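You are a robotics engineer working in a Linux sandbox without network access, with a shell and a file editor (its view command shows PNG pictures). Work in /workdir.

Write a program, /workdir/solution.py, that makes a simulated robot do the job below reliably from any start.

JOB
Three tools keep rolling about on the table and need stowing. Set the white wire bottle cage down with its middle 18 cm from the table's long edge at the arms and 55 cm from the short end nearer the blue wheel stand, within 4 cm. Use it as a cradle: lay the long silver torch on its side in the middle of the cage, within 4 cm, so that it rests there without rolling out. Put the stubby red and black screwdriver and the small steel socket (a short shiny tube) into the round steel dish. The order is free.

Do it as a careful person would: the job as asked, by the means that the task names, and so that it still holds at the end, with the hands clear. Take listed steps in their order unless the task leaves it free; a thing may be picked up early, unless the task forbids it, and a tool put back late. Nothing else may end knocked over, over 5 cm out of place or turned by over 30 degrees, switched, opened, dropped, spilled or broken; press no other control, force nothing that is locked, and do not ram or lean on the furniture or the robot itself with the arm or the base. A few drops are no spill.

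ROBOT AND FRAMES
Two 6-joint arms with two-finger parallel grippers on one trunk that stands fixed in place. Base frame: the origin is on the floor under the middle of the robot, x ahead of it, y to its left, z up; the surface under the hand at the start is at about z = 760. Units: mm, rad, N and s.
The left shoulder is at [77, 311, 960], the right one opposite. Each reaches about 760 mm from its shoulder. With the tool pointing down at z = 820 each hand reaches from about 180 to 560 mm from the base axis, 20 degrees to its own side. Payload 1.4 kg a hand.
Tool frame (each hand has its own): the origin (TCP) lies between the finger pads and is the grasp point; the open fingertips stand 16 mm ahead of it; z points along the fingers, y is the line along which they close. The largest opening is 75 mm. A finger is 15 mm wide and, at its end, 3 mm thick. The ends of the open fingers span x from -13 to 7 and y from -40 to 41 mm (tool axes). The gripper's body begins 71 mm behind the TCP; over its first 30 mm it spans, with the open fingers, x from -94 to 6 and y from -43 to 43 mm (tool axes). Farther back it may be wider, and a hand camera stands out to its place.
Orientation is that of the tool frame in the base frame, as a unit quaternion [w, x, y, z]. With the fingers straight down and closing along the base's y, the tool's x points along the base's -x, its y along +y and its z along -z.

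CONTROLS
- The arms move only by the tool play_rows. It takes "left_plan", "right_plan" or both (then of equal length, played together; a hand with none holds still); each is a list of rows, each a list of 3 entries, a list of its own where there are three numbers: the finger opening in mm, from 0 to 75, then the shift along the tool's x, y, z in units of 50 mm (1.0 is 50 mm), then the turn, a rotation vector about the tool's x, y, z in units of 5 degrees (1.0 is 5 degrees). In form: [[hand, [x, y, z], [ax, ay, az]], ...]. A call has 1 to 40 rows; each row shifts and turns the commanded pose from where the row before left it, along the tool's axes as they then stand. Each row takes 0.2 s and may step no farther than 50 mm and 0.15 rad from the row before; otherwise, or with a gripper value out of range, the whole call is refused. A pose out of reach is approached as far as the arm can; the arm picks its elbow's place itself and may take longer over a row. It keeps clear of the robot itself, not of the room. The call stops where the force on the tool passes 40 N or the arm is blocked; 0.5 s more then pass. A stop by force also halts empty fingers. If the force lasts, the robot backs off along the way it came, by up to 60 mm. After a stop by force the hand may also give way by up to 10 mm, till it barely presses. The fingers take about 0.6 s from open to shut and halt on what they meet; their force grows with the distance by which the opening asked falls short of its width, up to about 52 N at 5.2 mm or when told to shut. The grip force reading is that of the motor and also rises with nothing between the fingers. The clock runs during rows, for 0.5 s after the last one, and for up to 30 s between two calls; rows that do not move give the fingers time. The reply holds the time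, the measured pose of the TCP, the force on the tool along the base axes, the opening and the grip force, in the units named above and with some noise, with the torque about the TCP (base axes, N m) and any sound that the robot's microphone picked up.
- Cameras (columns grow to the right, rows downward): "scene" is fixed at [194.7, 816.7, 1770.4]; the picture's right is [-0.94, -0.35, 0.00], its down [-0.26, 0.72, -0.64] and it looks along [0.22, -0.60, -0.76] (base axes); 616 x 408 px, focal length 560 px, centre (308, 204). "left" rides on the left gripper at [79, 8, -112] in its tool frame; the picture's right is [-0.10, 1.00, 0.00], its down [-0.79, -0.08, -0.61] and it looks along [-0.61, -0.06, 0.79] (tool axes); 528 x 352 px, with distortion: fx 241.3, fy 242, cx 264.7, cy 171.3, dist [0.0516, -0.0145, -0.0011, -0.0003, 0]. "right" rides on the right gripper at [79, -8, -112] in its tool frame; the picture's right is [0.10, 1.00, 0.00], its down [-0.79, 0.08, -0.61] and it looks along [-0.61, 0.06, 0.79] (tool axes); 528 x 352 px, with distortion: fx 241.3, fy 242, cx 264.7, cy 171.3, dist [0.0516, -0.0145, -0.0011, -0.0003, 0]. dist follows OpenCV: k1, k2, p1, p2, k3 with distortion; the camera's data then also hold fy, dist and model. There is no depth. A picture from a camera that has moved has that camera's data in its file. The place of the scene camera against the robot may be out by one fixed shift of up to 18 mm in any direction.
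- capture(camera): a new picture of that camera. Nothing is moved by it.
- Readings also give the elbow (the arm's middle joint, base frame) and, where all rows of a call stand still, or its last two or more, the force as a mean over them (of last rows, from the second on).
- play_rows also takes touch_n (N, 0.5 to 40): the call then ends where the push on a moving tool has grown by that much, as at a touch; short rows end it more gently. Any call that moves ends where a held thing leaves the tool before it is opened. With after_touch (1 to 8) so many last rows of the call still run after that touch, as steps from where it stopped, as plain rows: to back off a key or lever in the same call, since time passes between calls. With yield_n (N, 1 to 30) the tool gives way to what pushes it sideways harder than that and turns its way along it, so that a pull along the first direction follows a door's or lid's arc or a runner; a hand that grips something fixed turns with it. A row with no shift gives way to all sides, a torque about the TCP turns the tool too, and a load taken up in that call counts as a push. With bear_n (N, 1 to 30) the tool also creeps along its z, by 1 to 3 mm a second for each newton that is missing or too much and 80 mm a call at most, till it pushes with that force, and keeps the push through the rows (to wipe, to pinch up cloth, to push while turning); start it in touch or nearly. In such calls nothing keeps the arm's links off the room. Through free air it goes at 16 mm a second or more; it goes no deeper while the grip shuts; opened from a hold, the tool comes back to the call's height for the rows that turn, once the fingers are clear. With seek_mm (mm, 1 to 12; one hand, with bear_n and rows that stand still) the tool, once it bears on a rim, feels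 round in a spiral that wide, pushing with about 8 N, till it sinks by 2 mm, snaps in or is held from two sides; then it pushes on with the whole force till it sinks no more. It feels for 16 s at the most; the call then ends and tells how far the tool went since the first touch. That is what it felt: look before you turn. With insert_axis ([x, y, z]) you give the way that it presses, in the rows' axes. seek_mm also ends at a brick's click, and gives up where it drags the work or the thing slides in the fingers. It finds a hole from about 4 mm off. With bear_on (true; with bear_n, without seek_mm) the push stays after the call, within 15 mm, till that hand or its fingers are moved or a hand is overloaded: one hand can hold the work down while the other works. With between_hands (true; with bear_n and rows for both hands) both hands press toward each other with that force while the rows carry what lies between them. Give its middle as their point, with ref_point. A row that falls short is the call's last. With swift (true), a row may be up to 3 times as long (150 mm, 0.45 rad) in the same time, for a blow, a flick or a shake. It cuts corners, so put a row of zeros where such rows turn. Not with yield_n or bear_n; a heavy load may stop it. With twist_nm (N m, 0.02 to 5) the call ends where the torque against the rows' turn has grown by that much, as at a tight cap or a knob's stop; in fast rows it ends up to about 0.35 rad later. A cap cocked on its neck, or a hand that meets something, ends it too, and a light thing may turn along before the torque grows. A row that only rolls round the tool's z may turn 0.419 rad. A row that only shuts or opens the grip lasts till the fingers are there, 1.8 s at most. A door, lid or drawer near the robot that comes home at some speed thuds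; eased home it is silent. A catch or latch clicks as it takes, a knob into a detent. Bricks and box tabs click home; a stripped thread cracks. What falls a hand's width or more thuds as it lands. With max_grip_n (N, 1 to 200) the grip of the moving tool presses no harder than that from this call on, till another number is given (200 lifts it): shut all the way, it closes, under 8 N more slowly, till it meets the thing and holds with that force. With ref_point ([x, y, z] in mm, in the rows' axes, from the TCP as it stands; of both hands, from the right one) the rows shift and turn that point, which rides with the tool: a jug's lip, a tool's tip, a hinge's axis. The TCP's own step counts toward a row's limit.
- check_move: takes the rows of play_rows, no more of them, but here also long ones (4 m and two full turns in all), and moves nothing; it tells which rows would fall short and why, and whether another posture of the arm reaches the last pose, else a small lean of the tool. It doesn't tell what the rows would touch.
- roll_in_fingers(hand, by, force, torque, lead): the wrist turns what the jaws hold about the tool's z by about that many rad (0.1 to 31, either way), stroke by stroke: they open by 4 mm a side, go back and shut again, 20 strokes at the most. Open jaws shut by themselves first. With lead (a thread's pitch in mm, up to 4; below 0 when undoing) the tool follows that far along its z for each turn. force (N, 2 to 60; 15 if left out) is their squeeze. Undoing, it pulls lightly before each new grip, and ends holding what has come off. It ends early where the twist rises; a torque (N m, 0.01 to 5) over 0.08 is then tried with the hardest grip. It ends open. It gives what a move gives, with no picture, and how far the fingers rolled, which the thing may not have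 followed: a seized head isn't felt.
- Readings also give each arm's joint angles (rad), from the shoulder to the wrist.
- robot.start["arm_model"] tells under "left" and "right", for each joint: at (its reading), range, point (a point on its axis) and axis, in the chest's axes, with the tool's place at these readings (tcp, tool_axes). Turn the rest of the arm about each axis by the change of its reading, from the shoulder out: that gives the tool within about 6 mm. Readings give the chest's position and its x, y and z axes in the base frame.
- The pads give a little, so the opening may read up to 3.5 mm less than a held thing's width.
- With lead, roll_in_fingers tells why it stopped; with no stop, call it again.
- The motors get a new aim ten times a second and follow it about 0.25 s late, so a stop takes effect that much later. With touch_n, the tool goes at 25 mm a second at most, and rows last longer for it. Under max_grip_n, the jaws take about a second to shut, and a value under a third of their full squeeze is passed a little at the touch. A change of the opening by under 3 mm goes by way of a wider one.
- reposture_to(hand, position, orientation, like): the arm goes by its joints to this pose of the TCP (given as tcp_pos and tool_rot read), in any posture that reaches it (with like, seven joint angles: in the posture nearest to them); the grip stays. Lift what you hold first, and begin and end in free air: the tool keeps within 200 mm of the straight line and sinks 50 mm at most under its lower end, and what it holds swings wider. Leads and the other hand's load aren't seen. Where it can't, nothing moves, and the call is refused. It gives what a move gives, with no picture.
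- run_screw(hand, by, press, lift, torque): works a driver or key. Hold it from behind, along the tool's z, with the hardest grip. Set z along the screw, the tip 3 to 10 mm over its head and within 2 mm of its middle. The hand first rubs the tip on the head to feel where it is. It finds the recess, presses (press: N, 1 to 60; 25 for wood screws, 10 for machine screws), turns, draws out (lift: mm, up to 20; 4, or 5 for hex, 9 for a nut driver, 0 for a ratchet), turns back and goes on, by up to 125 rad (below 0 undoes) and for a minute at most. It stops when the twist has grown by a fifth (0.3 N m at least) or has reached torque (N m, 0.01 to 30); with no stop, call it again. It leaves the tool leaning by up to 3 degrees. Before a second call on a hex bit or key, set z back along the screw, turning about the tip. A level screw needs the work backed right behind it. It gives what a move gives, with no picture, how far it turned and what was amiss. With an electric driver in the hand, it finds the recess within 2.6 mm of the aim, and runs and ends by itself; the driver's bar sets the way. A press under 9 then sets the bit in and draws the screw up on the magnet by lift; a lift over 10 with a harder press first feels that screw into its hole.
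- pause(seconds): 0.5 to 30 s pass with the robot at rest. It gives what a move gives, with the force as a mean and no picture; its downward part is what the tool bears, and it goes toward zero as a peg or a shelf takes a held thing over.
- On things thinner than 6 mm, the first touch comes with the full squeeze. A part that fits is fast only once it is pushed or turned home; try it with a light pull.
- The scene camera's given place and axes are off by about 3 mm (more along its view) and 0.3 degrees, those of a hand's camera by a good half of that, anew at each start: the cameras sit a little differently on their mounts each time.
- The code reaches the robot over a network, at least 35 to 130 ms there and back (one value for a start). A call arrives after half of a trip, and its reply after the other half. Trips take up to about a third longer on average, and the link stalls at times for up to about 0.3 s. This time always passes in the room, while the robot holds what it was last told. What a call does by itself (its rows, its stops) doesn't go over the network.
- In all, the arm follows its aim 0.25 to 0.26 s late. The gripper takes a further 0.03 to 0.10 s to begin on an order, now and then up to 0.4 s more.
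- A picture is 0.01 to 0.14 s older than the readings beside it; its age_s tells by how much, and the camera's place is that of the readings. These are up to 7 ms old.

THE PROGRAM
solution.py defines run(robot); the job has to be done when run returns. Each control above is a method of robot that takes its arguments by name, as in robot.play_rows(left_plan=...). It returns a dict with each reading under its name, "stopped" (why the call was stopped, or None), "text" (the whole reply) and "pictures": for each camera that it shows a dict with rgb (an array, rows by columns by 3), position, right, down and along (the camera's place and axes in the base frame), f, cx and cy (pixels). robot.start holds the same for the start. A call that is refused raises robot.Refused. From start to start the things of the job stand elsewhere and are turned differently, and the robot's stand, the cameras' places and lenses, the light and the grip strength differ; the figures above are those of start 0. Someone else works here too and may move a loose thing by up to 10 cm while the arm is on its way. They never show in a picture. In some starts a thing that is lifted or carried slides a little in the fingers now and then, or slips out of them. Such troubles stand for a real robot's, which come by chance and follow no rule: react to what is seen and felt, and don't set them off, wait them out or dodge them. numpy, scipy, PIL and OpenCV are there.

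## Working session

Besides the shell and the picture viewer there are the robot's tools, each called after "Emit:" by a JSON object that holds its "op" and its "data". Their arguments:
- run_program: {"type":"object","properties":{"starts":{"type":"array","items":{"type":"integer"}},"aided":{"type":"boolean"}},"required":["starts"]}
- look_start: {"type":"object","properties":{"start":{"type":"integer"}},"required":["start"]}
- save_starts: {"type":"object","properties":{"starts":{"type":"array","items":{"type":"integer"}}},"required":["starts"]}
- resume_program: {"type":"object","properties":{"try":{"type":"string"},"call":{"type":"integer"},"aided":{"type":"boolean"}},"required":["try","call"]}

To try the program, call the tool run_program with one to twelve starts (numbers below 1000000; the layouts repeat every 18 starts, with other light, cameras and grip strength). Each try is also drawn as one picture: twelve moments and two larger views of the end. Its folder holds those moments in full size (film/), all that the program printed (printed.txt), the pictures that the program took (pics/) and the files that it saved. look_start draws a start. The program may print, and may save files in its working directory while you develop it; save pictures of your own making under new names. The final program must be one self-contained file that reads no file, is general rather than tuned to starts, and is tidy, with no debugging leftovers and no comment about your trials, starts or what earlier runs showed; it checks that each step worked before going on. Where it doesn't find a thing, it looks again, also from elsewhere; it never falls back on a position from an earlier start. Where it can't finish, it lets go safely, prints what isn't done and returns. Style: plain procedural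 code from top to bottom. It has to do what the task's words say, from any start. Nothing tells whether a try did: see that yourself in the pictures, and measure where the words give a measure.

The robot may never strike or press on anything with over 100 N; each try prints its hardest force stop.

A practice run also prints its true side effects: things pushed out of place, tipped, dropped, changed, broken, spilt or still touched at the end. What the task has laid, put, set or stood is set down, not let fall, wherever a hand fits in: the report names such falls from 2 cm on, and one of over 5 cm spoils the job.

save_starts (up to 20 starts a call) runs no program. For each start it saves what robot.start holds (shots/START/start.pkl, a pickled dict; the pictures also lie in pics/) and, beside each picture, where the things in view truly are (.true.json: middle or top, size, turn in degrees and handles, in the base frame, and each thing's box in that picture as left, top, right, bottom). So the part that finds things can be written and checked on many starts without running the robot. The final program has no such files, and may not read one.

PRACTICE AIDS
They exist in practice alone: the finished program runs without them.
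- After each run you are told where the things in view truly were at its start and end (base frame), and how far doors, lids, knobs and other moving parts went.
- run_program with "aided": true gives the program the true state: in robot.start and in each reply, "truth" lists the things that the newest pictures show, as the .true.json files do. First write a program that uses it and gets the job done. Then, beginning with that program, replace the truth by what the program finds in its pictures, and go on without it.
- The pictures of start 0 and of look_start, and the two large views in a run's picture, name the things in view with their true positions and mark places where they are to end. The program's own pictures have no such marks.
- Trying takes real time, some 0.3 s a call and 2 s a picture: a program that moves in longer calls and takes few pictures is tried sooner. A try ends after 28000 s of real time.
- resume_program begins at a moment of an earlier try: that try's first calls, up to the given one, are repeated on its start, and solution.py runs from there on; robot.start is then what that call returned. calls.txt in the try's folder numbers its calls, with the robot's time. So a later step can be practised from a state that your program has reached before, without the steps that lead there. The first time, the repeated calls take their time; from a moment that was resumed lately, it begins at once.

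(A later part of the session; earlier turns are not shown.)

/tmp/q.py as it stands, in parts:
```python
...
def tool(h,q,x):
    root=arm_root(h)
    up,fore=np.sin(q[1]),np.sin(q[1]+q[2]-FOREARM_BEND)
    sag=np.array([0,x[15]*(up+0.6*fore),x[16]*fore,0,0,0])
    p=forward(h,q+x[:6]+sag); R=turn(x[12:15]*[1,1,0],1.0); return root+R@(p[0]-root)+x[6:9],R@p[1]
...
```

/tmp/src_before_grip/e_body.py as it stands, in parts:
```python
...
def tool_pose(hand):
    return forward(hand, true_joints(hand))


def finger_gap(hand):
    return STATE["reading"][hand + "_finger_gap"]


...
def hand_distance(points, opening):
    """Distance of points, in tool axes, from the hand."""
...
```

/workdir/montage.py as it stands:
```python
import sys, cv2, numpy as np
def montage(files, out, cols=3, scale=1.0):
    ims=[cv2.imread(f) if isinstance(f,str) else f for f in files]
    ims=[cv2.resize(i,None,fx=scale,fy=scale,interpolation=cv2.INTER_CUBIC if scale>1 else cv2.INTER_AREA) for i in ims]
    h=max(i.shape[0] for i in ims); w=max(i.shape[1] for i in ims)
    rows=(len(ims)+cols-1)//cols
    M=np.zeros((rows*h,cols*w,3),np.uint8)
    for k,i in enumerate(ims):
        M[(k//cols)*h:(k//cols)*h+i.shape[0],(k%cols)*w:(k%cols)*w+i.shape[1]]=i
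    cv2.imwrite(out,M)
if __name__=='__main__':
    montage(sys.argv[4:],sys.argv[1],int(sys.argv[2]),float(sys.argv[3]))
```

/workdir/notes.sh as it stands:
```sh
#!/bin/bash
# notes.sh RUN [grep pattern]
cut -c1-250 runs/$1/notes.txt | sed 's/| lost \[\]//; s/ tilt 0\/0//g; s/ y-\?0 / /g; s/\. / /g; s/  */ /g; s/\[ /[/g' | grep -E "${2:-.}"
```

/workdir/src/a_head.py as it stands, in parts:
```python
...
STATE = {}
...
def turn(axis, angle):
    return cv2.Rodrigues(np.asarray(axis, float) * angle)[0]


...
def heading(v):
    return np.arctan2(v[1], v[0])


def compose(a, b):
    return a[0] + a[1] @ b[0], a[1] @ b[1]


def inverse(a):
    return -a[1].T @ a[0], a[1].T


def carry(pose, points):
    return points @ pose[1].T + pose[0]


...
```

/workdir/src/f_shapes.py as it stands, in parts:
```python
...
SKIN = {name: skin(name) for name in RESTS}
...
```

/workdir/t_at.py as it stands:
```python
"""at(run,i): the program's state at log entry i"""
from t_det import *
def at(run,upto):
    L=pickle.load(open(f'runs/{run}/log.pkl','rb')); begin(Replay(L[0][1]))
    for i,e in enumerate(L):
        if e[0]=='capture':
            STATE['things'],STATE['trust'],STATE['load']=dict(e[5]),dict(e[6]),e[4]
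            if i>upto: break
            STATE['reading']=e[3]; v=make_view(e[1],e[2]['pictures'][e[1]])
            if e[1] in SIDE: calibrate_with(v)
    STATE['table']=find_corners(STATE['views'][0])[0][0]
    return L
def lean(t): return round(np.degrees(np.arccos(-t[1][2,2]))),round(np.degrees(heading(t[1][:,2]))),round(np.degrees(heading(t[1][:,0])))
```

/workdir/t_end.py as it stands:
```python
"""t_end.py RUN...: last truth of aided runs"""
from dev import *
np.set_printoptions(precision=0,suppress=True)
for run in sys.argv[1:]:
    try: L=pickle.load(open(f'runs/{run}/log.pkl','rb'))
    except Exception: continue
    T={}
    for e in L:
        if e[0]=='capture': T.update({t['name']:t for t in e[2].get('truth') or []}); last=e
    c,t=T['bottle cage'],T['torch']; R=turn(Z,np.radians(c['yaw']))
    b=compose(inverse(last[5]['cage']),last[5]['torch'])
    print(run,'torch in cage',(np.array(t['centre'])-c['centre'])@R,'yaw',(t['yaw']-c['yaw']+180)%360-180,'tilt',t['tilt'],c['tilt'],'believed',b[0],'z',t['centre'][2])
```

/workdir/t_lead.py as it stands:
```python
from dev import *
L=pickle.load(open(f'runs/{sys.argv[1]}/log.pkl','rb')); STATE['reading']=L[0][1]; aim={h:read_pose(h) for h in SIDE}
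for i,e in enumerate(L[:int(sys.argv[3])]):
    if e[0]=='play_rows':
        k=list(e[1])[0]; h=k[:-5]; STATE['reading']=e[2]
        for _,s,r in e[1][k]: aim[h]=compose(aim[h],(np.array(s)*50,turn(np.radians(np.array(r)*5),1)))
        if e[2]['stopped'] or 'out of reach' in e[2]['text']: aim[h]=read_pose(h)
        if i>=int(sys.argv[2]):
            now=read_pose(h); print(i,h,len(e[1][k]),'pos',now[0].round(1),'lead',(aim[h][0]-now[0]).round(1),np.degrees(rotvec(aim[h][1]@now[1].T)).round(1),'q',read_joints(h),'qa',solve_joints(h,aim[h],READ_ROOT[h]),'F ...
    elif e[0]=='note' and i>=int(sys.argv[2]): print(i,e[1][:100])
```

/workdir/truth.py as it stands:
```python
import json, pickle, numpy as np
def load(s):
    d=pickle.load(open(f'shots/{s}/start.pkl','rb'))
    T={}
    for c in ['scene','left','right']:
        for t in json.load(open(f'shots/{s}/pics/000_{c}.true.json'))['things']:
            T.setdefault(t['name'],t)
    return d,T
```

```bash
cd /workdir; for r in 109 111 112; do echo == $r; ./notes.sh 021_start$r 'PICK|MISHAP|MOVED|STOP|close_in|grip|PLACE' | cut -c1-210; done; python t_end.py 021_start111 021_start112
```

```text
== 109
22 t=61 PICK screwdriver right at [-26 -0 5.] lean (0, 0) cost 0.0 open 64.0 
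37 t=86 close_in short 0.4 [0.1 0.1 -0.4] F [0.9, -0.1, 2.2]
43 t=90 grip screwdriver tcp moved [-1 -0 -2.] rot [2 -0 -0.] e[1 -1 -3] y-1 tilt 6/0 gap 34.7
45 t=90 PLACE [459 -146 794.] lean (0, 0) open 53.0 
49 t=96 grip screwdriver tcp moved [-0 -0 -0.] rot [1 1 -0.] e[-1 0 -3] y-2 tilt 7/1 gap 34.7
51 t=96 PLACE [458 -146 793.] lean (1, 0) open 53.0 
62 t=110 close_in short 1.4 [-0.4 0.3 1.3] F [-4.3, -1.6, 1.2]
70 t=117 PICK socket right at [7 -1 0.] lean (10, 0) cost 0.1 open 48.0 
83 t=135 close_in short 0.6 [0.3 0.1 -0.5] F [0.9, 1.0, 0.5]
89 t=139 grip socket tcp moved [0 0 1.] rot [-0 -0 0.] e[2 0 -1] gap 18.3
91 t=139 PLACE [488 -107 795.] lean (10, 0) open 48.0 
95 t=144 grip socket tcp moved [0 -0 -0.] rot [-0 -0 0.] e[3 1 -1] gap 18.3
97 t=144 PLACE [489 -107 795.] lean (10, 0) open 48.0 
108 t=155 close_in short 0.8 [0.6 0.2 0.5] F [-4.3, -1.7, 0.1]
116 t=162 PICK cage left at [60 -37 58.] lean (45, -23) cost 2.8 open 35.0 
135 t=196 close_in short 1.5 [-0.9 1 -0.6] F [-8.3, 1.6, -1.0]
141 t=199 grip cage tcp moved [1 -0 3.] rot [-7 3 2.] e[-1 -1 0] y1 tilt 21/20 gap 4.5
143 t=199 PLACE [545 17 821.] lean (37, -1) open 35.0 
147 t=204 grip cage tcp moved [1 0 1.] rot [0 1 -0.] e[1 -1 0] tilt 1/1 gap 4.5
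149 t=204 PLACE [545 16 823.] lean (38, -1) open 35.0 
159 t=213 close_in short 1.5 [0.7 0.6 -1.1] F [0.8, -0.2, 1.2]
167 t=220 PICK torch left at [66 -0 2.] lean (0, 0) cost 0.1 open 74.0 
184 t=248 close_in short 1.4 [1 -1.1 0.1] F [7.1, -6.9, -1.8]
190 t=252 grip torch tcp moved [-0 -0 -1.] rot [0 1 -1.] e[2 2 -2] y1 tilt 3/1 gap 43.2
192 t=252 PLACE [545 -31 789.] lean (17, 17) open 63.0 
196 t=257 grip torch tcp moved [0 -1 1.] rot [0 -3 -0.] e[3 0 -2] y1 tilt 6/17 gap 43.2
198 t=257 PLACE [545 -30 790.] lean (17, 17) open 74.0 
220 t=278 close_in short 2.6 [2.4 -0.4 1 ] F [-7.2, 5.0, 0.0]
== 111
22 t=63 PICK screwdriver right at [-26 -0 5.] lean (0, 0) cost 0.0 open 64.0 
36 t=86 close_in short 1.2 [0.9 0.4 -0.7] F [-1.7, -1.0, 1.2]
42 t=89 grip screwdriver tcp moved [-0 -0 -0.] rot [2 -0 1.] e[0 0 -3] tilt 5/0 gap 35.2
44 t=89 PLACE [429 -155 795.] lean (1, 0) open 53.0 
48 t=96 grip screwdriver tcp moved [-1 -0 -1.] rot [0 -1 -0.] e[1 0 -3] tilt 4/12 gap 33.0
50 t=96 PLACE [428 -153 794.] lean (2, 0) open 53.0 
65 t=112 close_in short 2.1 [-0.2 1 1.8] F [5.5, 1.5, 4.4]
73 t=118 PICK socket right at [7 -1 0.] lean (10, 0) cost 0.1 open 48.0 
85 t=138 close_in short 1.3 [1.3 0 0.1] F [-2.7, 1.9, 0.4]
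91 t=142 grip socket tcp moved [2 1 -1.] rot [-0 -0 0.] e[2 2 -2] tilt 0/1 gap 15.8
93 t=142 PLACE [463 -129 797.] lean (10, 0) open 48.0 
97 t=148 grip socket tcp moved [1 -0 0.] rot [-0 -0 0.] e[2 2 -1] tilt 1/1 gap 15.8
99 t=148 PLACE [478 -141 798.] lean (10, -1) open 48.0 
103 t=153 grip socket tcp moved [1 -1 1.] rot [0 -0 0.] e[4 2 -3] tilt 1/1 gap 15.8
105 t=153 PLACE [477 -142 799.] lean (9, -1) open 48.0 
114 t=162 close_in short 1.3 [0.4 1.2 0.3] F [1.3, 0.6, -2.4]
122 t=168 PICK cage left at [-72 0 33.] lean (40, -4) cost 2.1 open 24.0 
139 t=197 close_in short 1.3 [-0.4 -1.2 0.4] F [-7.7, 3.3, -0.7]
145 t=201 grip cage tcp moved [-1 1 0.] rot [-0 -0 -1.] e[3 -1 0] tilt 1/1 gap 4.7
147 t=201 PLACE [556 -83 793.] lean (40, -4) open 24.0 
151 t=206 grip cage tcp moved [0 1 0.] rot [-0 -0 0.] e[2 0 0] tilt 1/1 gap 4.7
153 t=206 PLACE [555 -82 794.] lean (40, -4) open 24.0 
160 t=213 close_in short 0.7 [0.1 0 0.6] F [-4.4, 2.8, 0.8]
168 t=219 PICK cage right at [-72 0 33.] lean (30, -4) cost 0.7 open 35.0 
187 t=260 close_in short 1.1 [0.8 0.6 -0.2] F [-0.9, -0.1, -1.0]
193 t=264 grip cage tcp moved [-1 1 1.] rot [-0 -1 -1.] e[3 1 0] tilt 1/2 gap 4.9
195 t=264 PLACE [571 -86 794.] lean (29, -4) open 35.0 
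199 t=267 grip cage tcp moved [-0 -0 1.] rot [-0 0 -1.] e[3 0 0] tilt 1/1 gap 4.9
201 t=267 PLACE [571 -86 794.] lean (30, -4) open 35.0 
213 t=278 close_in short 1.2 [0.3 -1.2 -0 ] F [-7.9, -3.4, 1.7]
221 t=285 PICK torch left at [75 0 2.] lean (0, 0) cost 0.3 open 74.0 
237 t=310 close_in short 1.1 [-0.7 0.8 -0.4] F [-1.8, 1.1, -0.3]
243 t=314 grip torch tcp moved [2 -1 -1.] rot [0 1 -0.] e[-1 0 -1] tilt 3/1 gap 43.1
245 t=314 PLACE [591 84 790.] lean (17, -17) open 74.0 
247 t=314 STOP stopped in row 9 (left hand): the held thing left the tool; the commanded pose is now the measured one
248 t=319 MISHAP stopped on the way: stopped in row 9 (left hand): the held thing left the tool; the commanded pose is now the measured one
261 t=337 see left 2s | dish 0.63 e[2 1 0] | scre 0.63 e[1 2 -2] y3 tilt 6/22 | torc 0.47 e[-2 1 4] y-3 tilt 3/143 MOVED 57 [523 26 780.] | cage 0.60 e[1 1 0] | sock 0.54 e[2 -1 0] 
262 t=337 PICK torch left at [75 0 2.] lean (12, -12) cost 0.6 open 74.0 
272 t=353 close_in short 1.0 [-0.2 -0.8 -0.6] F [-11.1, 4.5, 1.1]
278 t=357 grip torch tcp moved [2 -1 -1.] rot [-0 1 0.] e[-2 0 4] y-2 tilt 3/146 gap 41.9
280 t=357 PLACE [611 79 790.] lean (17, -17) open 74.0 
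284 t=361 grip torch tcp moved [2 -1 0.] rot [-0 1 1.] e[-4 -1 5] y-3 tilt 2/138 gap 41.9
286 t=361 PLACE [612 81 790.] lean (17, -17) open 74.0 
298 t=374 close_in short 1.4 [0.2 -1 0.9] F [2.2, 0.1, -0.8]
== 112
22 t=63 PICK screwdriver right at [-26 -0 5.] lean (0, 0) cost 0.0 open 64.0 
34 t=84 close_in short 0.9 [-0.6 -0.3 -0.6] F [4.4, 0.5, -0.5]
40 t=88 grip screwdriver tcp moved [-1 -1 -2.] rot [-0 0 -1.] e[-1 1 -3] y-2 tilt 6/1 gap 34.6
42 t=88 PLACE [416 -145 794.] lean (0, 0) open 53.0 
46 t=94 grip screwdriver tcp moved [0 0 -2.] rot [-0 -1 0.] e[-1 1 -3] tilt 5/6 gap 33.8
48 t=94 PLACE [416 -144 792.] lean (0, 0) open 53.0 
54 t=103 close_in short 1.5 [0.2 0.6 1.4] F [0.8, 1.4, 4.8]
62 t=109 PICK socket right at [7 -1 1.] lean (10, 0) cost 0.1 open 48.0 
71 t=125 see right 1s | sock 0.57 e[1 1 0] MOVED 53 [353 -321 774.] 
75 t=130 PICK socket right at [7 -1 -0.] lean (10, 0) cost 0.1 open 48.0 
87 t=147 close_in short 1.4 [-0.7 0.4 -1.1] F [2.9, 0.1, -0.6]
93 t=151 grip socket tcp moved [1 -1 1.] rot [-0 -0 -0.] e[2 4 -3] tilt 1/2 gap 16.3
95 t=151 PLACE [464 -134 795.] lean (10, 0) open 48.0 
99 t=157 grip socket tcp moved [1 -1 -0.] rot [-1 0 -0.] e[4 1 -4] tilt 0/1 gap 16.3
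101 t=157 PLACE [464 -134 797.] lean (10, -1) open 48.0 
112 t=168 close_in short 1.5 [-0.5 -0.5 -1.3] F [-0.4, -0.4, -0.7]
120 t=174 PICK cage left at [-72 0 33.] lean (30, 4) cost 0.7 open 35.0 
132 t=197 close_in short 0.8 [0.3 -0.1 -0.8] F [-6.3, 1.3, 0.5]
138 t=200 grip cage tcp moved [0 -0 1.] rot [-0 -0 1.] e[0 -1 0] tilt 2/2 gap 4.7
140 t=200 PLACE [585 52 794.] lean (30, 3) open 35.0 
144 t=206 grip cage tcp moved [1 0 -2.] rot [-1 -0 0.] e[0 -1 1] tilt 2/1 gap 4.7
146 t=206 PLACE [600 48 792.] lean (30, 2) open 35.0 
158 t=218 close_in short 2.0 [0.7 -0.6 1.8] F [-5.1, 2.0, 2.5]
166 t=224 PICK cage right at [60 -37 58.] lean (21, 5) cost 0.9 open 35.0 
182 t=259 close_in short 1.0 [1 -0.1 -0.3] F [-5.6, -1.9, 0.0]
188 t=262 grip cage tcp moved [-3 1 1.] rot [11 1 3.] e[-1 -1 -1] tilt 9/7 gap 3.7
190 t=262 PLACE [510 -24 819.] lean (26, 14) open 35.0 
194 t=267 grip cage tcp moved [0 0 -1.] rot [-1 0 1.] e[-1 0 -1] tilt 2/2 gap 3.7
196 t=267 PLACE [510 -25 818.] lean (26, 12) open 35.0 
204 t=276 close_in short 1.4 [0.6 -1.3 -0.2] F [-6.2, -1.6, 0.8]
212 t=282 PICK torch left at [66 0 2.] lean (10, 0) cost 0.1 open 74.0 
233 t=316 close_in short 1.7 [0 1.1 1.3] F [7.7, -3.8, -1.6]
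239 t=319 grip torch tcp moved [-1 -1 3.] rot [-0 -0 0.] e[-1 0 -4] tilt 3/1 gap 43.1
241 t=319 PLACE [507 -67 792.] lean (19, 17) open 74.0 
246 t=335 grip torch tcp moved [1 1 0.] rot [0 1 -0.] e[2 0 -3] y-1 tilt 2/17 gap 43.1
248 t=335 PLACE [506 -68 793.] lean (20, 17) open 74.0 
271 t=357 close_in short 1.3 [1.1 -0.5 0.2] F [6.9, -5.8, -0.5]
278 t=363 see left 2s | dish 0.61 e[2 0 0] | scre 0.58 e[-4 -4 0] y-4 tilt 6/78 MOVED 34 [456 -130 788.] | torc 0.37 e[-1 4 0] y6 tilt 3/20 | lost ['cage']
291 t=394 see right 2s | dish 0.74 e[1 1 0] | scre 0.73 e[-2 -1 0] y-6 tilt 6/78 | torc 0.41 e[-1 0 0] y-2 tilt 3/20 | sock 0.57 e[0 -1 0] MOVED 24 [471 -110 788.] 
021_start111 torch in cage [ 29.  -2. -15.] yaw 2.0 tilt 130 0 believed [29.  3. 24.] z 779.0
021_start112 torch in cage [ 31.  -1. -10.] yaw 0.0 tilt 20 0 believed [32. -1. 24.] z 784.0
```

View /workdir/runs/021_start111/film.png

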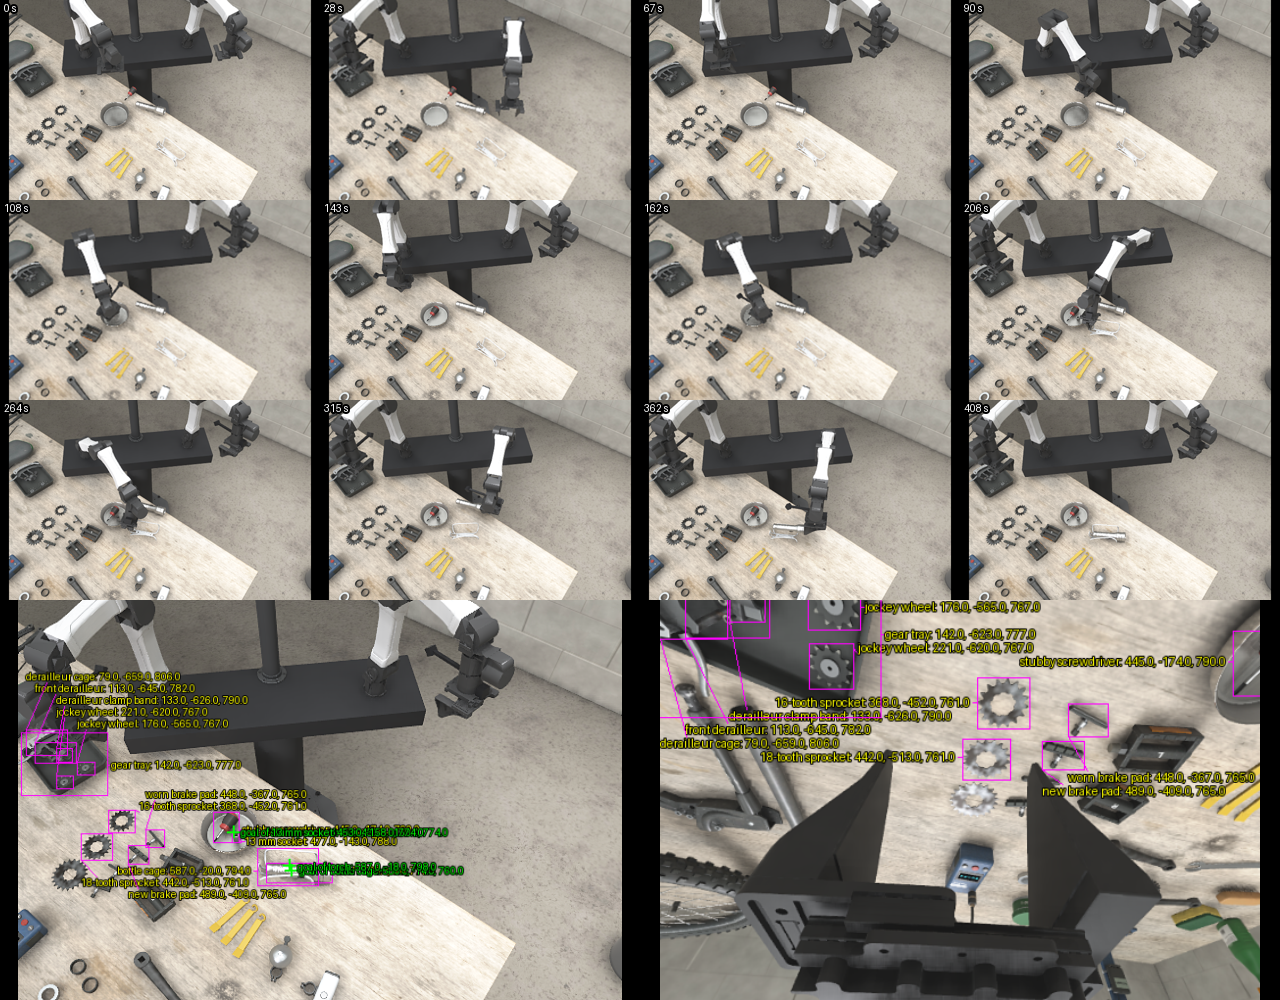

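```bash
cd /workdir && export OMP_NUM_THREADS=1 && ./notes.sh 021_start112 | sed -n '/^2[0-9][0-9] /p' | cut -c1-240; python t_lead.py 021_start112 240 277 | cut -c1-120; cat pics.py; python - <<'EOF'
import pickle
L=pickle.load(open('runs/021_start112/log.pkl','rb'))
for i,e in enumerate(L):
    if e[0]=='capture' and i>200:
        T={t['name']:t for t in e[2].get('truth') or []}
        print(i,e[1],round(e[3]['t']),[(k[:8],T[k]['centre'],T[k]['yaw']) for k in ('steel parts dish','stubby screwdriver','13 mm socket') if k in T])
EOF
```

```text
204 t=276 close_in short 1.4 [0.6 -1.3 -0.2] F [-6.2, -1.6, 0.8]
211 t=282 see right 1s | torc 0.57 e[-1 -1 -2] tilt 3/0 | cage 0.62 e[-1 0 0] 
212 t=282 PICK torch left at [66 0 2.] lean (10, 0) cost 0.1 open 74.0 
216 t=301 see left 1s | torc 0.54 e[-1 -1 -2] tilt 3/0 | cage 0.59 e[-1 0 0] 
223 t=306 see left 1s | torc 0.53 e[-1 -1 -2] tilt 3/0 | cage 0.56 e[-1 0 0] 
233 t=316 close_in short 1.7 [0 1.1 1.3] F [7.7, -3.8, -1.6]
239 t=319 grip torch tcp moved [-1 -1 3.] rot [-0 -0 0.] e[-1 0 -4] tilt 3/1 gap 43.1
240 t=319 see left+scene 3s | dish 0.62 e[1 0 0] | scre 0.67 e[-1 1 -2] tilt 6/0 | cage 0.50 e[-2 -1 0] | sock 0.50 e[0 1 0] | lost ['torch']
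241 t=319 PLACE [507 -67 792.] lean (19, 17) open 74.0 
246 t=335 grip torch tcp moved [1 1 0.] rot [0 1 -0.] e[2 0 -3] y-1 tilt 2/17 gap 43.1
247 t=335 see left+scene 3s | dish 0.62 e[0 0 0] | scre 0.67 e[-1 1 -2] tilt 6/0 | cage 0.44 e[-2 -1 0] | sock 0.47 e[0 1 0] | lost ['torch']
248 t=335 PLACE [506 -68 793.] lean (20, 17) open 74.0 
271 t=357 close_in short 1.3 [1.1 -0.5 0.2] F [6.9, -5.8, -0.5]
278 t=363 see left 2s | dish 0.61 e[2 0 0] | scre 0.58 e[-4 -4 0] y-4 tilt 6/78 MOVED 34 [456 -130 788.] | torc 0.37 e[-1 4 0] y6 tilt 3/20 | lost ['cage']
281 t=367 see left 0s | torc 0.42 e[-1 3 0] y4 tilt 3/20 | cage 0.55 e[-1 0 0] 
285 t=380 see right 3s | dish 0.77 e[1 1 0] | scre 0.76 e[-2 -1 0] y-7 tilt 6/78 | torc 0.35 e[-1 -1 0] y-1 tilt 3/20 | cage 0.60 e[0 -1 0] y-1 | lost ['socket']
288 t=386 see right 3s | dish 0.69 e[1 1 0] | torc 0.39 e[-2 1 0] y-2 tilt 3/20 | cage 0.56 e[0 0 0] y-1 | lost ['socket']
291 t=394 see right 2s | dish 0.74 e[1 1 0] | scre 0.73 e[-2 -1 0] y-6 tilt 6/78 | torc 0.41 e[-1 0 0] y-2 tilt 3/20 | sock 0.57 e[0 -1 0] MOVED 24 [471 -110 788.] 
294 t=400 see scene 2s | dish 0.65 | scre 0.69 e[-3 -1 0] y-7 tilt 6/78 | torc 0.44 e[-1 0 0] y-1 tilt 3/20 | cage 0.44 e[0 0 0] y-1 | sock 0.48 e[0 -1 0] 
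240 see left+scene 3s | dish 0.62 e[1 0 0] y0 tilt 0/0 | scre 0.67 e[-1  1 -2] y-0 tilt 6/0 | cage 0.50 
241 PLACE [507. -67. 792.] lean (19, 17) open 74.0 
242 left 40 pos [495.3  -9.3 882.2] lead [ 5.4 -2.3  9. ] [-0.6 -1.4 -0.5] q [ 0.64  0.98  0.76  1.15  1.41 -1.15] qa [ 
243 left 16 pos [492.7 -68.7 876. ] lead [ 5.6 -6.1  4.9] [-0.9 -1.8 -0.8] q [ 0.71  1.02  0.73  1.12  1.33 -1.74] qa [ 
246   grip torch tcp moved [1. 1. 0.] rot [ 0.  1. -0.]  e[ 2  0 -3] y-1 tilt 2/17 gap 43.1
247 see left+scene 3s | dish 0.62 e[0 0 0] y0 tilt 0/0 | scre 0.67 e[-1  1 -2] y-0 tilt 6/0 | cage 0.44 
248 PLACE [506. -68. 793.] lean (20, 17) open 74.0 
249 left 1 pos [495.6 -75.4 871.6] lead [ 6.9 -6.9  8.4] [-1.3 -2.1 -0.7] q [ 0.71  1.05  0.71  1.11  1.32 -1.75] qa [ 0
250 left 1 pos [497.  -75.  870.2] lead [ 7.6 -3.6 14.8] [-1.3 -2.4 -0.1] q [ 0.71  1.05  0.71  1.1   1.31 -1.76] qa [ 0
251 left 1 pos [493.2 -74.6 868.1] lead [ 6.6 -4.5 16.8] [-1.3 -2.4 -0.2] q [ 0.71  1.05  0.72  1.11  1.31 -1.75] qa [ 0
252 left 1 pos [495.2 -73.3 873.6] lead [10.2 -4.2 16.7] [-1.6 -3.1  0.1] q [ 0.71  1.04  0.7   1.12  1.31 -1.76] qa [ 0
253 left 1 pos [497.1 -73.5 870.6] lead [ 8.2 -3.9 16.5] [-1.3 -2.7  0. ] q [ 0.71  1.04  0.72  1.1   1.32 -1.75] qa [ 0
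254 left 5 pos [501.4 -78.8 829.3] lead [1.2 0.8 0.2] [ 0.4 -0.5 -0. ] q [ 0.71  1.05  0.89  0.9   1.32 -1.75] qa [ 0.71
255 left 1 pos [496.6 -78.7 830.6] lead [ 0.5  3.3 -7.5] [ 1.2  0.1 -0.1] q [ 0.71  1.04  0.88  0.92  1.31 -1.76] qa [ 0
256 left 1 pos [497.  -78.  830.3] lead [ -2.1   6.9 -16.9] [2.4 1.  0.4] q [ 0.71  1.05  0.88  0.92  1.31 -1.75] qa [ 0
257 left 1 pos [497.3 -77.4 828.5] lead [ -5.    8.9 -23.6] [2.9 1.8 0.4] q [ 0.71  1.06  0.87  0.93  1.32 -1.75] qa [ 0
258 left 1 pos [497.7 -77.  827.7] lead [ -4.9   8.  -24.4] [2.9 2.1 0.2] q [ 0.71  1.06  0.86  0.94  1.32 -1.75] qa [ 0
259 left 1 pos [498.  -77.1 827.9] lead [ -7.1   8.4 -25.5] [2.8 2.5 0.1] q [ 0.71  1.07  0.84  0.96  1.32 -1.75] qa [ 0
260 left 2 pos [506.4 -60.5 794.5] lead [ -7.2   0.7 -11.7] [ 1.   1.5 -0.5] q [ 0.68  1.14  0.82  0.95  1.32 -1.78] qa 
261 left 2 pos [503.2 -64.4 794.9] lead [-6.1 -2.8  0.6] [-0.2  1.  -0.5] q [ 0.69  1.12  0.87  0.91  1.32 -1.78] qa [ 0
262 left 2 pos [499.7 -64.5 795.6] lead [-0.9 -6.4 13.2] [-1.5  0.  -0.3] q [ 0.69  1.11  0.88  0.92  1.32 -1.78] qa [ 0
263 left 2 pos [496.5 -66.8 800.7] lead [ 7.4 -7.9 20.2] [-2.  -2.3 -0.4] q [ 0.69  1.1   0.87  0.93  1.29 -1.77] qa [ 0
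264 left 1 pos [500.9 -68.4 804.1] lead [11.7 -5.  22.1] [-1.6 -3.4 -0. ] q [ 0.69  1.1   0.88  0.91  1.29 -1.77] qa [ 0
265 left 1 pos [501.3 -65.8 804. ] lead [11.3 -4.9 21.2] [-1.5 -3.  -0.1] q [ 0.69  1.09  0.9   0.9   1.31 -1.77] qa [ 0
266 left 2 pos [505.4 -68.6 798.8] lead [10.4 -4.5 10.5] [-1.1 -2.6 -0. ] q [ 0.69  1.09  0.93  0.85  1.31 -1.77] qa [ 0
267 left 1 pos [505.5 -68.  798.1] lead [ 9.5 -4.7  6.4] [-0.7 -1.9 -0.3] q [ 0.69  1.09  0.92  0.85  1.31 -1.77] qa [ 0
268 left 1 pos [506.5 -70.6 796.2] lead [ 8.7 -2.6  5.3] [-0.7 -2.  -0. ] q [ 0.69  1.12  0.86  0.89  1.31 -1.78] qa [ 0
269 left 1 pos [508.4 -70.7 795.1] lead [ 5.5 -0.1  5.8] [-0.5 -1.3  0.2] q [ 0.69  1.12  0.88  0.87  1.31 -1.77] qa [ 0
270 left 1 pos [506.3 -68.7 794.5] lead [2.6 1.5 4.8] [ 0.1 -0.5  0.3] q [ 0.69  1.1   0.91  0.85  1.31 -1.78] qa [ 0.69
271 close_in short 1.3 [ 1.1 -0.5  0.2] F [6.9, -5.8, -0.5]
272 left 1 pos [506.2 -68.7 794.3] lead [2.7 1.5 5. ] [ 0.1 -0.5  0.3] q [ 0.69  1.1   0.91  0.85  1.31 -1.78] qa [ 0.69
273 left 2 pos [504.8 -67.7 793.8] lead [4.1 0.5 5.5] [-0.2 -0.9  0.2] q [ 0.69  1.1   0.91  0.86  1.31 -1.78] qa [ 0.69
274 left 5 pos [501.4 -51.7 833. ] lead [3.1 2.2 7.2] [-0.1 -0.4  0.1] q [ 0.67  1.    0.95  0.93  1.31 -1.8 ] qa [ 0.66
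275 left 3 pos [500.8 -35.6 876.2] lead [ 3.6  0.7 10.1] [-0.9 -0.7  0. ] q [ 0.65  0.92  0.92  1.05  1.31 -1.83] qa [ 0
276 left 2 pos [500.8 -35.5 876. ] lead [ 3.6  0.6 10.3] [-0.9 -0.7  0. ] q [ 0.65  0.92  0.92  1.05  1.31 -1.83] qa [ 0
"""pics.py RUN i j k...: logged captures with the beliefs after them drawn in"""
from t_det import *
def states(run):
    L=pickle.load(open(f'runs/{run}/log.pkl','rb')); return L
if __name__=='__main__':
    L=states(sys.argv[1]); want=[int(a) for a in sys.argv[2:]]; begin(Replay(L[0][1])); ims=[]
    caps=[i for i,e in enumerate(L) if e[0]=='capture']
    want=[max(c for c in caps if c<=w) for w in want]
    for n,i in enumerate(caps):
        if i>max(want): break
        e=L[i]; STATE['reading']=e[3]; STATE['load']=e[4]; v=make_view(e[1],e[2]['pictures'][e[1]])
        if e[1] in SIDE: calibrate_with(v)
        if i in want:
            im=np.ascontiguousarray(v['rgb'][:,:,::-1]); nxt=L[caps[min(n+1,len(caps)-1)]]
            for k,p in nxt[5].items(): draw(v,k,p,im,(255,0,255))
            ld=nxt[4] or e[4]
            if e[4]: draw(v,ld['name'],compose(tool_pose(ld['hand']),ld['grip']),im,(0,200,0))
            im=cv2.resize(im,(528,352)); cv2.putText(im,str(i),(5,20),0,0.7,(0,0,255),2); ims.append(im)
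    montage(ims,'v/a.png',3 if len(ims)>4 else 2,1.0)
210 right 282 [('steel pa', [443.0, -150.0, 781.0], 138.0), ('stubby s', [438.0, -160.0, 790.0], -40.0), ('13 mm so', [463.0, -133.0, 788.0], 94.0)]
215 left 301 [('steel pa', [443.0, -150.0, 781.0], 138.0), ('stubby s', [438.0, -160.0, 790.0], -40.0), ('13 mm so', [463.0, -133.0, 788.0], 94.0)]
222 left 306 [('steel pa', [443.0, -150.0, 781.0], 138.0), ('stubby s', [438.0, -160.0, 790.0], -40.0), ('13 mm so', [463.0, -133.0, 788.0], 94.0)]
237 left 319 [('steel pa', [443.0, -150.0, 781.0], 138.0), ('stubby s', [438.0, -160.0, 790.0], -40.0), ('13 mm so', [463.0, -133.0, 788.0], 94.0)]
238 scene 319 [('steel pa', [443.0, -150.0, 781.0], 138.0), ('stubby s', [438.0, -160.0, 790.0], -40.0), ('13 mm so', [463.0, -133.0, 788.0], 94.0)]
244 left 335 [('steel pa', [443.0, -150.0, 781.0], 138.0), ('stubby s', [438.0, -160.0, 790.0], -40.0), ('13 mm so', [463.0, -133.0, 788.0], 94.0)]
245 scene 335 [('steel pa', [443.0, -150.0, 781.0], 138.0), ('stubby s', [438.0, -160.0, 790.0], -40.0), ('13 mm so', [463.0, -133.0, 788.0], 94.0)]
277 left 363 [('steel pa', [441.0, -149.0, 781.0], 135.0), ('stubby s', [460.0, -126.0, 788.0], -41.0), ('13 mm so', [471.0, -109.0, 788.0], 51.0)]
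280 left 367 [('steel pa', [441.0, -149.0, 781.0], 135.0), ('stubby s', [460.0, -126.0, 788.0], -41.0), ('13 mm so', [471.0, -109.0, 788.0], 51.0)]
284 right 380 [('steel pa', [441.0, -149.0, 781.0], 135.0), ('stubby s', [460.0, -126.0, 788.0], -41.0), ('13 mm so', [471.0, -109.0, 788.0], 51.0)]
287 right 386 [('steel pa', [441.0, -149.0, 781.0], 135.0), ('stubby s', [460.0, -126.0, 788.0], -41.0), ('13 mm so', [471.0, -109.0, 788.0], 51.0)]
290 right 394 [('steel pa', [441.0, -149.0, 781.0], 135.0), ('stubby s', [460.0, -126.0, 788.0], -41.0), ('13 mm so', [471.0, -109.0, 788.0], 51.0)]
293 scene 400 [('stubby s', [460.0, -126.0, 788.0], -41.0), ('13 mm so', [471.0, -109.0, 788.0], 51.0)]
```

```bash
cd /workdir && export OMP_NUM_THREADS=1 && python t_lead.py 021_start112 249 272 | sed 's/q \[.*F/F/' ; cat > t_gap.py <<'EOF'
from t_at import *
run,a,b=sys.argv[1],int(sys.argv[2]),int(sys.argv[3]); L=at(run,a); ld=STATE['load']; h=ld['hand']
print({k:(v[0].round(),round(np.degrees(heading(v[1][:,0])))) for k,v in STATE['things'].items()})
for i in range(a,b):
    if L[i][0]=='play_rows':
        STATE['reading']=L[i][2]; tool=tool_pose(h); pose=compose(tool,ld['grip']); P=carry(pose,SKIN[ld['name']]); out=[]
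        for k,v in STATE['things'].items():
            Q=carry(v,SKIN[k]); d=hand_distance(carry(inverse(tool),Q),finger_gap(h)); e=cKDTree(P).query(Q)[0]
            if d.min()<25: out.append('hand-%s %.0f at tool%s own%s'%(k[:4],d.min(),carry(inverse(tool),Q[d.argmin()]).round(),SKIN[k][d.argmin()].round()))
            if e.min()<15: out.append('load-%s %.0f own%s'%(k[:4],e.min(),SKIN[k][e.argmin()].round()))
        print(i,tool[0].round(),*out)
EOF
python t_gap.py 021_start112 248 273; python pics.py 021_start112 244 245 277 284
```

```text
249 left 1 pos [495.6 -75.4 871.6] lead [ 6.9 -6.9  8.4] [-1.3 -2.1 -0.7] F [-10.0, 9.6, -3.2]
250 left 1 pos [497.  -75.  870.2] lead [ 7.6 -3.6 14.8] [-1.3 -2.4 -0.1] F [3.4, -2.8, -2.0]
251 left 1 pos [493.2 -74.6 868.1] lead [ 6.6 -4.5 16.8] [-1.3 -2.4 -0.2] F [12.7, -8.7, -0.8]
252 left 1 pos [495.2 -73.3 873.6] lead [10.2 -4.2 16.7] [-1.6 -3.1  0.1] F [-6.4, 6.0, -4.4]
253 left 1 pos [497.1 -73.5 870.6] lead [ 8.2 -3.9 16.5] [-1.3 -2.7  0. ] F [9.0, -7.7, -0.9]
254 left 5 pos [501.4 -78.8 829.3] lead [1.2 0.8 0.2] [ 0.4 -0.5 -0. ] F [11.3, -8.5, 1.8]
255 left 1 pos [496.6 -78.7 830.6] lead [ 0.5  3.3 -7.5] [ 1.2  0.1 -0.1] F [3.0, -1.5, 0.9]
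256 left 1 pos [497.  -78.  830.3] lead [ -2.1   6.9 -16.9] [2.4 1.  0.4] F [0.6, 0.3, 2.6]
257 left 1 pos [497.3 -77.4 828.5] lead [ -5.    8.9 -23.6] [2.9 1.8 0.4] F [-5.2, 4.4, 2.9]
258 left 1 pos [497.7 -77.  827.7] lead [ -4.9   8.  -24.4] [2.9 2.1 0.2] F [-9.6, 7.9, 3.2]
259 left 1 pos [498.  -77.1 827.9] lead [ -7.1   8.4 -25.5] [2.8 2.5 0.1] F [-1.6, 2.3, 4.3]
260 left 2 pos [506.4 -60.5 794.5] lead [ -7.2   0.7 -11.7] [ 1.   1.5 -0.5] F [-4.8, 4.3, 2.3]
261 left 2 pos [503.2 -64.4 794.9] lead [-6.1 -2.8  0.6] [-0.2  1.  -0.5] F [11.7, -8.4, -0.6]
262 left 2 pos [499.7 -64.5 795.6] lead [-0.9 -6.4 13.2] [-1.5  0.  -0.3] F [5.5, -3.7, -2.8]
263 left 2 pos [496.5 -66.8 800.7] lead [ 7.4 -7.9 20.2] [-2.  -2.3 -0.4] F [-3.7, 3.3, -3.8]
264 left 1 pos [500.9 -68.4 804.1] lead [11.7 -5.  22.1] [-1.6 -3.4 -0. ] F [7.5, -5.7, -3.0]
265 left 1 pos [501.3 -65.8 804. ] lead [11.3 -4.9 21.2] [-1.5 -3.  -0.1] F [5.5, -4.6, -2.9]
266 left 2 pos [505.4 -68.6 798.8] lead [10.4 -4.5 10.5] [-1.1 -2.6 -0. ] F [-1.1, -0.5, -1.4]
267 left 1 pos [505.5 -68.  798.1] lead [ 9.5 -4.7  6.4] [-0.7 -1.9 -0.3] F [1.0, -0.4, -1.2]
268 left 1 pos [506.5 -70.6 796.2] lead [ 8.7 -2.6  5.3] [-0.7 -2.  -0. ] F [-0.6, 1.7, -1.6]
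269 left 1 pos [508.4 -70.7 795.1] lead [ 5.5 -0.1  5.8] [-0.5 -1.3  0.2] F [4.2, -6.3, 0.2]
270 left 1 pos [506.3 -68.7 794.5] lead [2.6 1.5 4.8] [ 0.1 -0.5  0.3] F [6.9, -5.8, -0.5]
271 close_in short 1.3 [ 1.1 -0.5  0.2] F [6.9, -5.8, -0.5]Traceback (most recent call last):
  File "/workdir/t_gap.py", line 2, in <module>
    run,a,b=sys.argv[1],int(sys.argv[2]),int(sys.argv[3]); L=at(run,a); ld=STATE['load']; h=ld['hand']
                                                                                            ~~^^^^^^^^
TypeError: 'NoneType' object is not subscriptable
```

View /workdir/v/a.png

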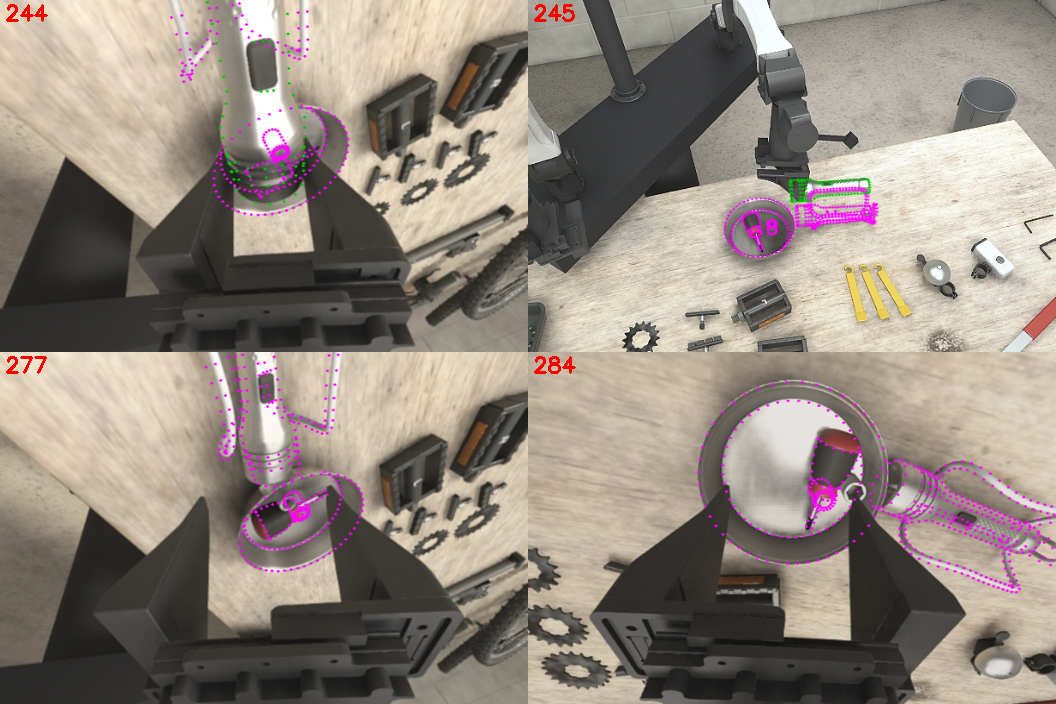

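```bash
cd /workdir && export OMP_NUM_THREADS=1 && cat t_end.py; cat > t_rel.py <<'EOF'
"""true torch in true cage: before lowering (from last look + TCP travel), and after release"""
from dev import *
for run in sys.argv[1:]:
    run=run.split('/')[-1]
    try: L=pickle.load(open(f'runs/{run}/log.pkl','rb'))
    except Exception: continue
    caps=[i for i,e in enumerate(L) if e[0]=='capture']
    held=[i for i in caps if L[i][4] and L[i][4]['name']=='torch']
    if not held: continue
    i=held[-1]; h=L[i][4]['hand']; j=[c for c in caps if c>i]
    def T(idx):
        d={}
        for c in idx:
            for t in L[c][2].get('truth') or []: d.setdefault(t['name'],t)
        return d
    A,B=T([i,held[-2]]),T(j)
    if 'torch' not in A or 'bottle cage' not in A: continue
    R=turn(Z,np.radians(A['bottle cage']['yaw'])); c0=np.array(A['bottle cage']['centre'])-34*Z
    k=[n for n in range(i,j[0]) if L[n][0]=='note' and 'close_in' in L[n][1]][-1]
    p0=np.array(L[i][3][h+'_tcp_pos']); p1=np.array(L[k-1][2][h+'_tcp_pos'])
    pre=(np.array(A['torch']['centre'])+p1-p0-c0)@R; post=(np.array(B['torch']['centre'])-c0)@R; dc=(np.array(B['bottle cage']['centre'])-34*Z-c0)@R
    lean=[L[n][1] for n in range(i,j[0]) if L[n][0]=='note' and 'PLACE' in L[n][1]][-1].split('lean')[1]
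    print(run,'at release',pre.round(),'after',post.round(),'cage moved',dc[:2].round(),'tilt',B['torch']['tilt'],'hold %.0f'%inverse(L[i][4]['grip'])[0][0],lean)
EOF
python t_rel.py runs/018_* runs/019_* runs/020_* runs/021_*
```

```text
"""t_end.py RUN...: last truth of aided runs"""
from dev import *
np.set_printoptions(precision=0,suppress=True)
for run in sys.argv[1:]:
    try: L=pickle.load(open(f'runs/{run}/log.pkl','rb'))
    except Exception: continue
    T={}
    for e in L:
        if e[0]=='capture': T.update({t['name']:t for t in e[2].get('truth') or []}); last=e
    c,t=T['bottle cage'],T['torch']; R=turn(Z,np.radians(c['yaw']))
    b=compose(inverse(last[5]['cage']),last[5]['torch'])
    print(run,'torch in cage',(np.array(t['centre'])-c['centre'])@R,'yaw',(t['yaw']-c['yaw']+180)%360-180,'tilt',t['tilt'],c['tilt'],'believed',b[0],'z',t['centre'][2])
018_start0 at release [ 60.  43. -11.] after [21.  1. 25.] cage moved [-4. -2.] tilt 35 hold 75  (21, -17) open 74.0 
018_start17 at release [23.  0. 25.] after [22.  1. 26.] cage moved [-1. -0.] tilt 2 hold 76  (0, 0) open 74.0 
018_start21 at release [22.  1. 27.] after [23.  0. 27.] cage moved [-1. -1.] tilt 17 hold 75  (17, -17) open 74.0 
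018_start5 at release [24. -2. 26.] after [24.  1. 26.] cage moved [-1.  1.] tilt 7 hold 73  (13, 9) open 74.0 
018_start7 at release [22.  1. 24.] after [21. -1. 26.] cage moved [-2. -1.] tilt 5 hold 77  (9, -9) open 74.0 
019_start100 at release [20.  2. 27.] after [24.  1. 26.] cage moved [-4. -0.] tilt 6 hold 75  (13, -9) open 74.0 
019_start101 at release [21.  2. 28.] after [21.  2. 28.] cage moved [0. 0.] tilt 2 hold 76  (32, 0) open 63.0 
019_start102 at release [ 30. -16.  45.] after [22.  1. 26.] cage moved [-3.  0.] tilt 1 hold 77  (4, 0) open 74.0 
019_start103 at release [25. -1. 26.] after [22. -1. 26.] cage moved [-3. -1.] tilt 3 hold 76  (9, 9) open 74.0 
019_start104 at release [25.  2. 42.] after [31. 11. 25.] cage moved [-1.  1.] tilt 4 hold 79  (38, 0) open 63.0 
019_start5 at release [22. -0. 17.] after [22. -1. 27.] cage moved [-1. -0.] tilt 20 hold 66  (19, 17) open 63.0 
020_start104 at release [25.  2. 25.] after [26.  1. 26.] cage moved [0. 0.] tilt 6 hold 77  (31, 9) open 74.0 
020_start105 at release [22. -1. 24.] after [21. -1. 27.] cage moved [-2.  0.] tilt 2 hold 76  (0, 0) open 74.0 
020_start106 at release [21.  5. 27.] after [23.  4. 27.] cage moved [-1.  2.] tilt 2 hold 76  (31, 0) open 63.0 
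020_start107 at release [24.  2. 27.] after [24. -0. 26.] cage moved [-1.  1.] tilt 1 hold 74  (0, 0) open 74.0 
020_start108 at release [22.  3. 25.] after [30.  0. 24.] cage moved [-1. -1.] tilt 18 hold 75  (17, -17) open 74.0 
021_start109 at release [23.  2. 22.] after [23. -2. 26.] cage moved [-2.  0.] tilt 32 hold 66  (17, 17) open 74.0 
021_start110 at release [23. -2. 26.] after [23. -0. 27.] cage moved [-1.  0.] tilt 12 hold 74  (1, 0) open 74.0 
021_start111 at release [24. -3. 21.] after [27. -4. 19.] cage moved [-2. -3.] tilt 130 hold 77  (17, -17) open 74.0 
021_start112 at release [23. -1. 28.] after [30.  0. 24.] cage moved [-1.  2.] tilt 20 hold 65  (20, 17) open 74.0 
021_start113 at release [23. -0. 26.] after [24.  0. 26.] cage moved [-1.  1.] tilt 6 hold 67  (9, 9) open 74.0 
021_start16 at release [20.  1. 27.] after [21.  3. 27.] cage moved [-1.  0.] tilt 2 hold 75  (32, 0) open 63.0 
```

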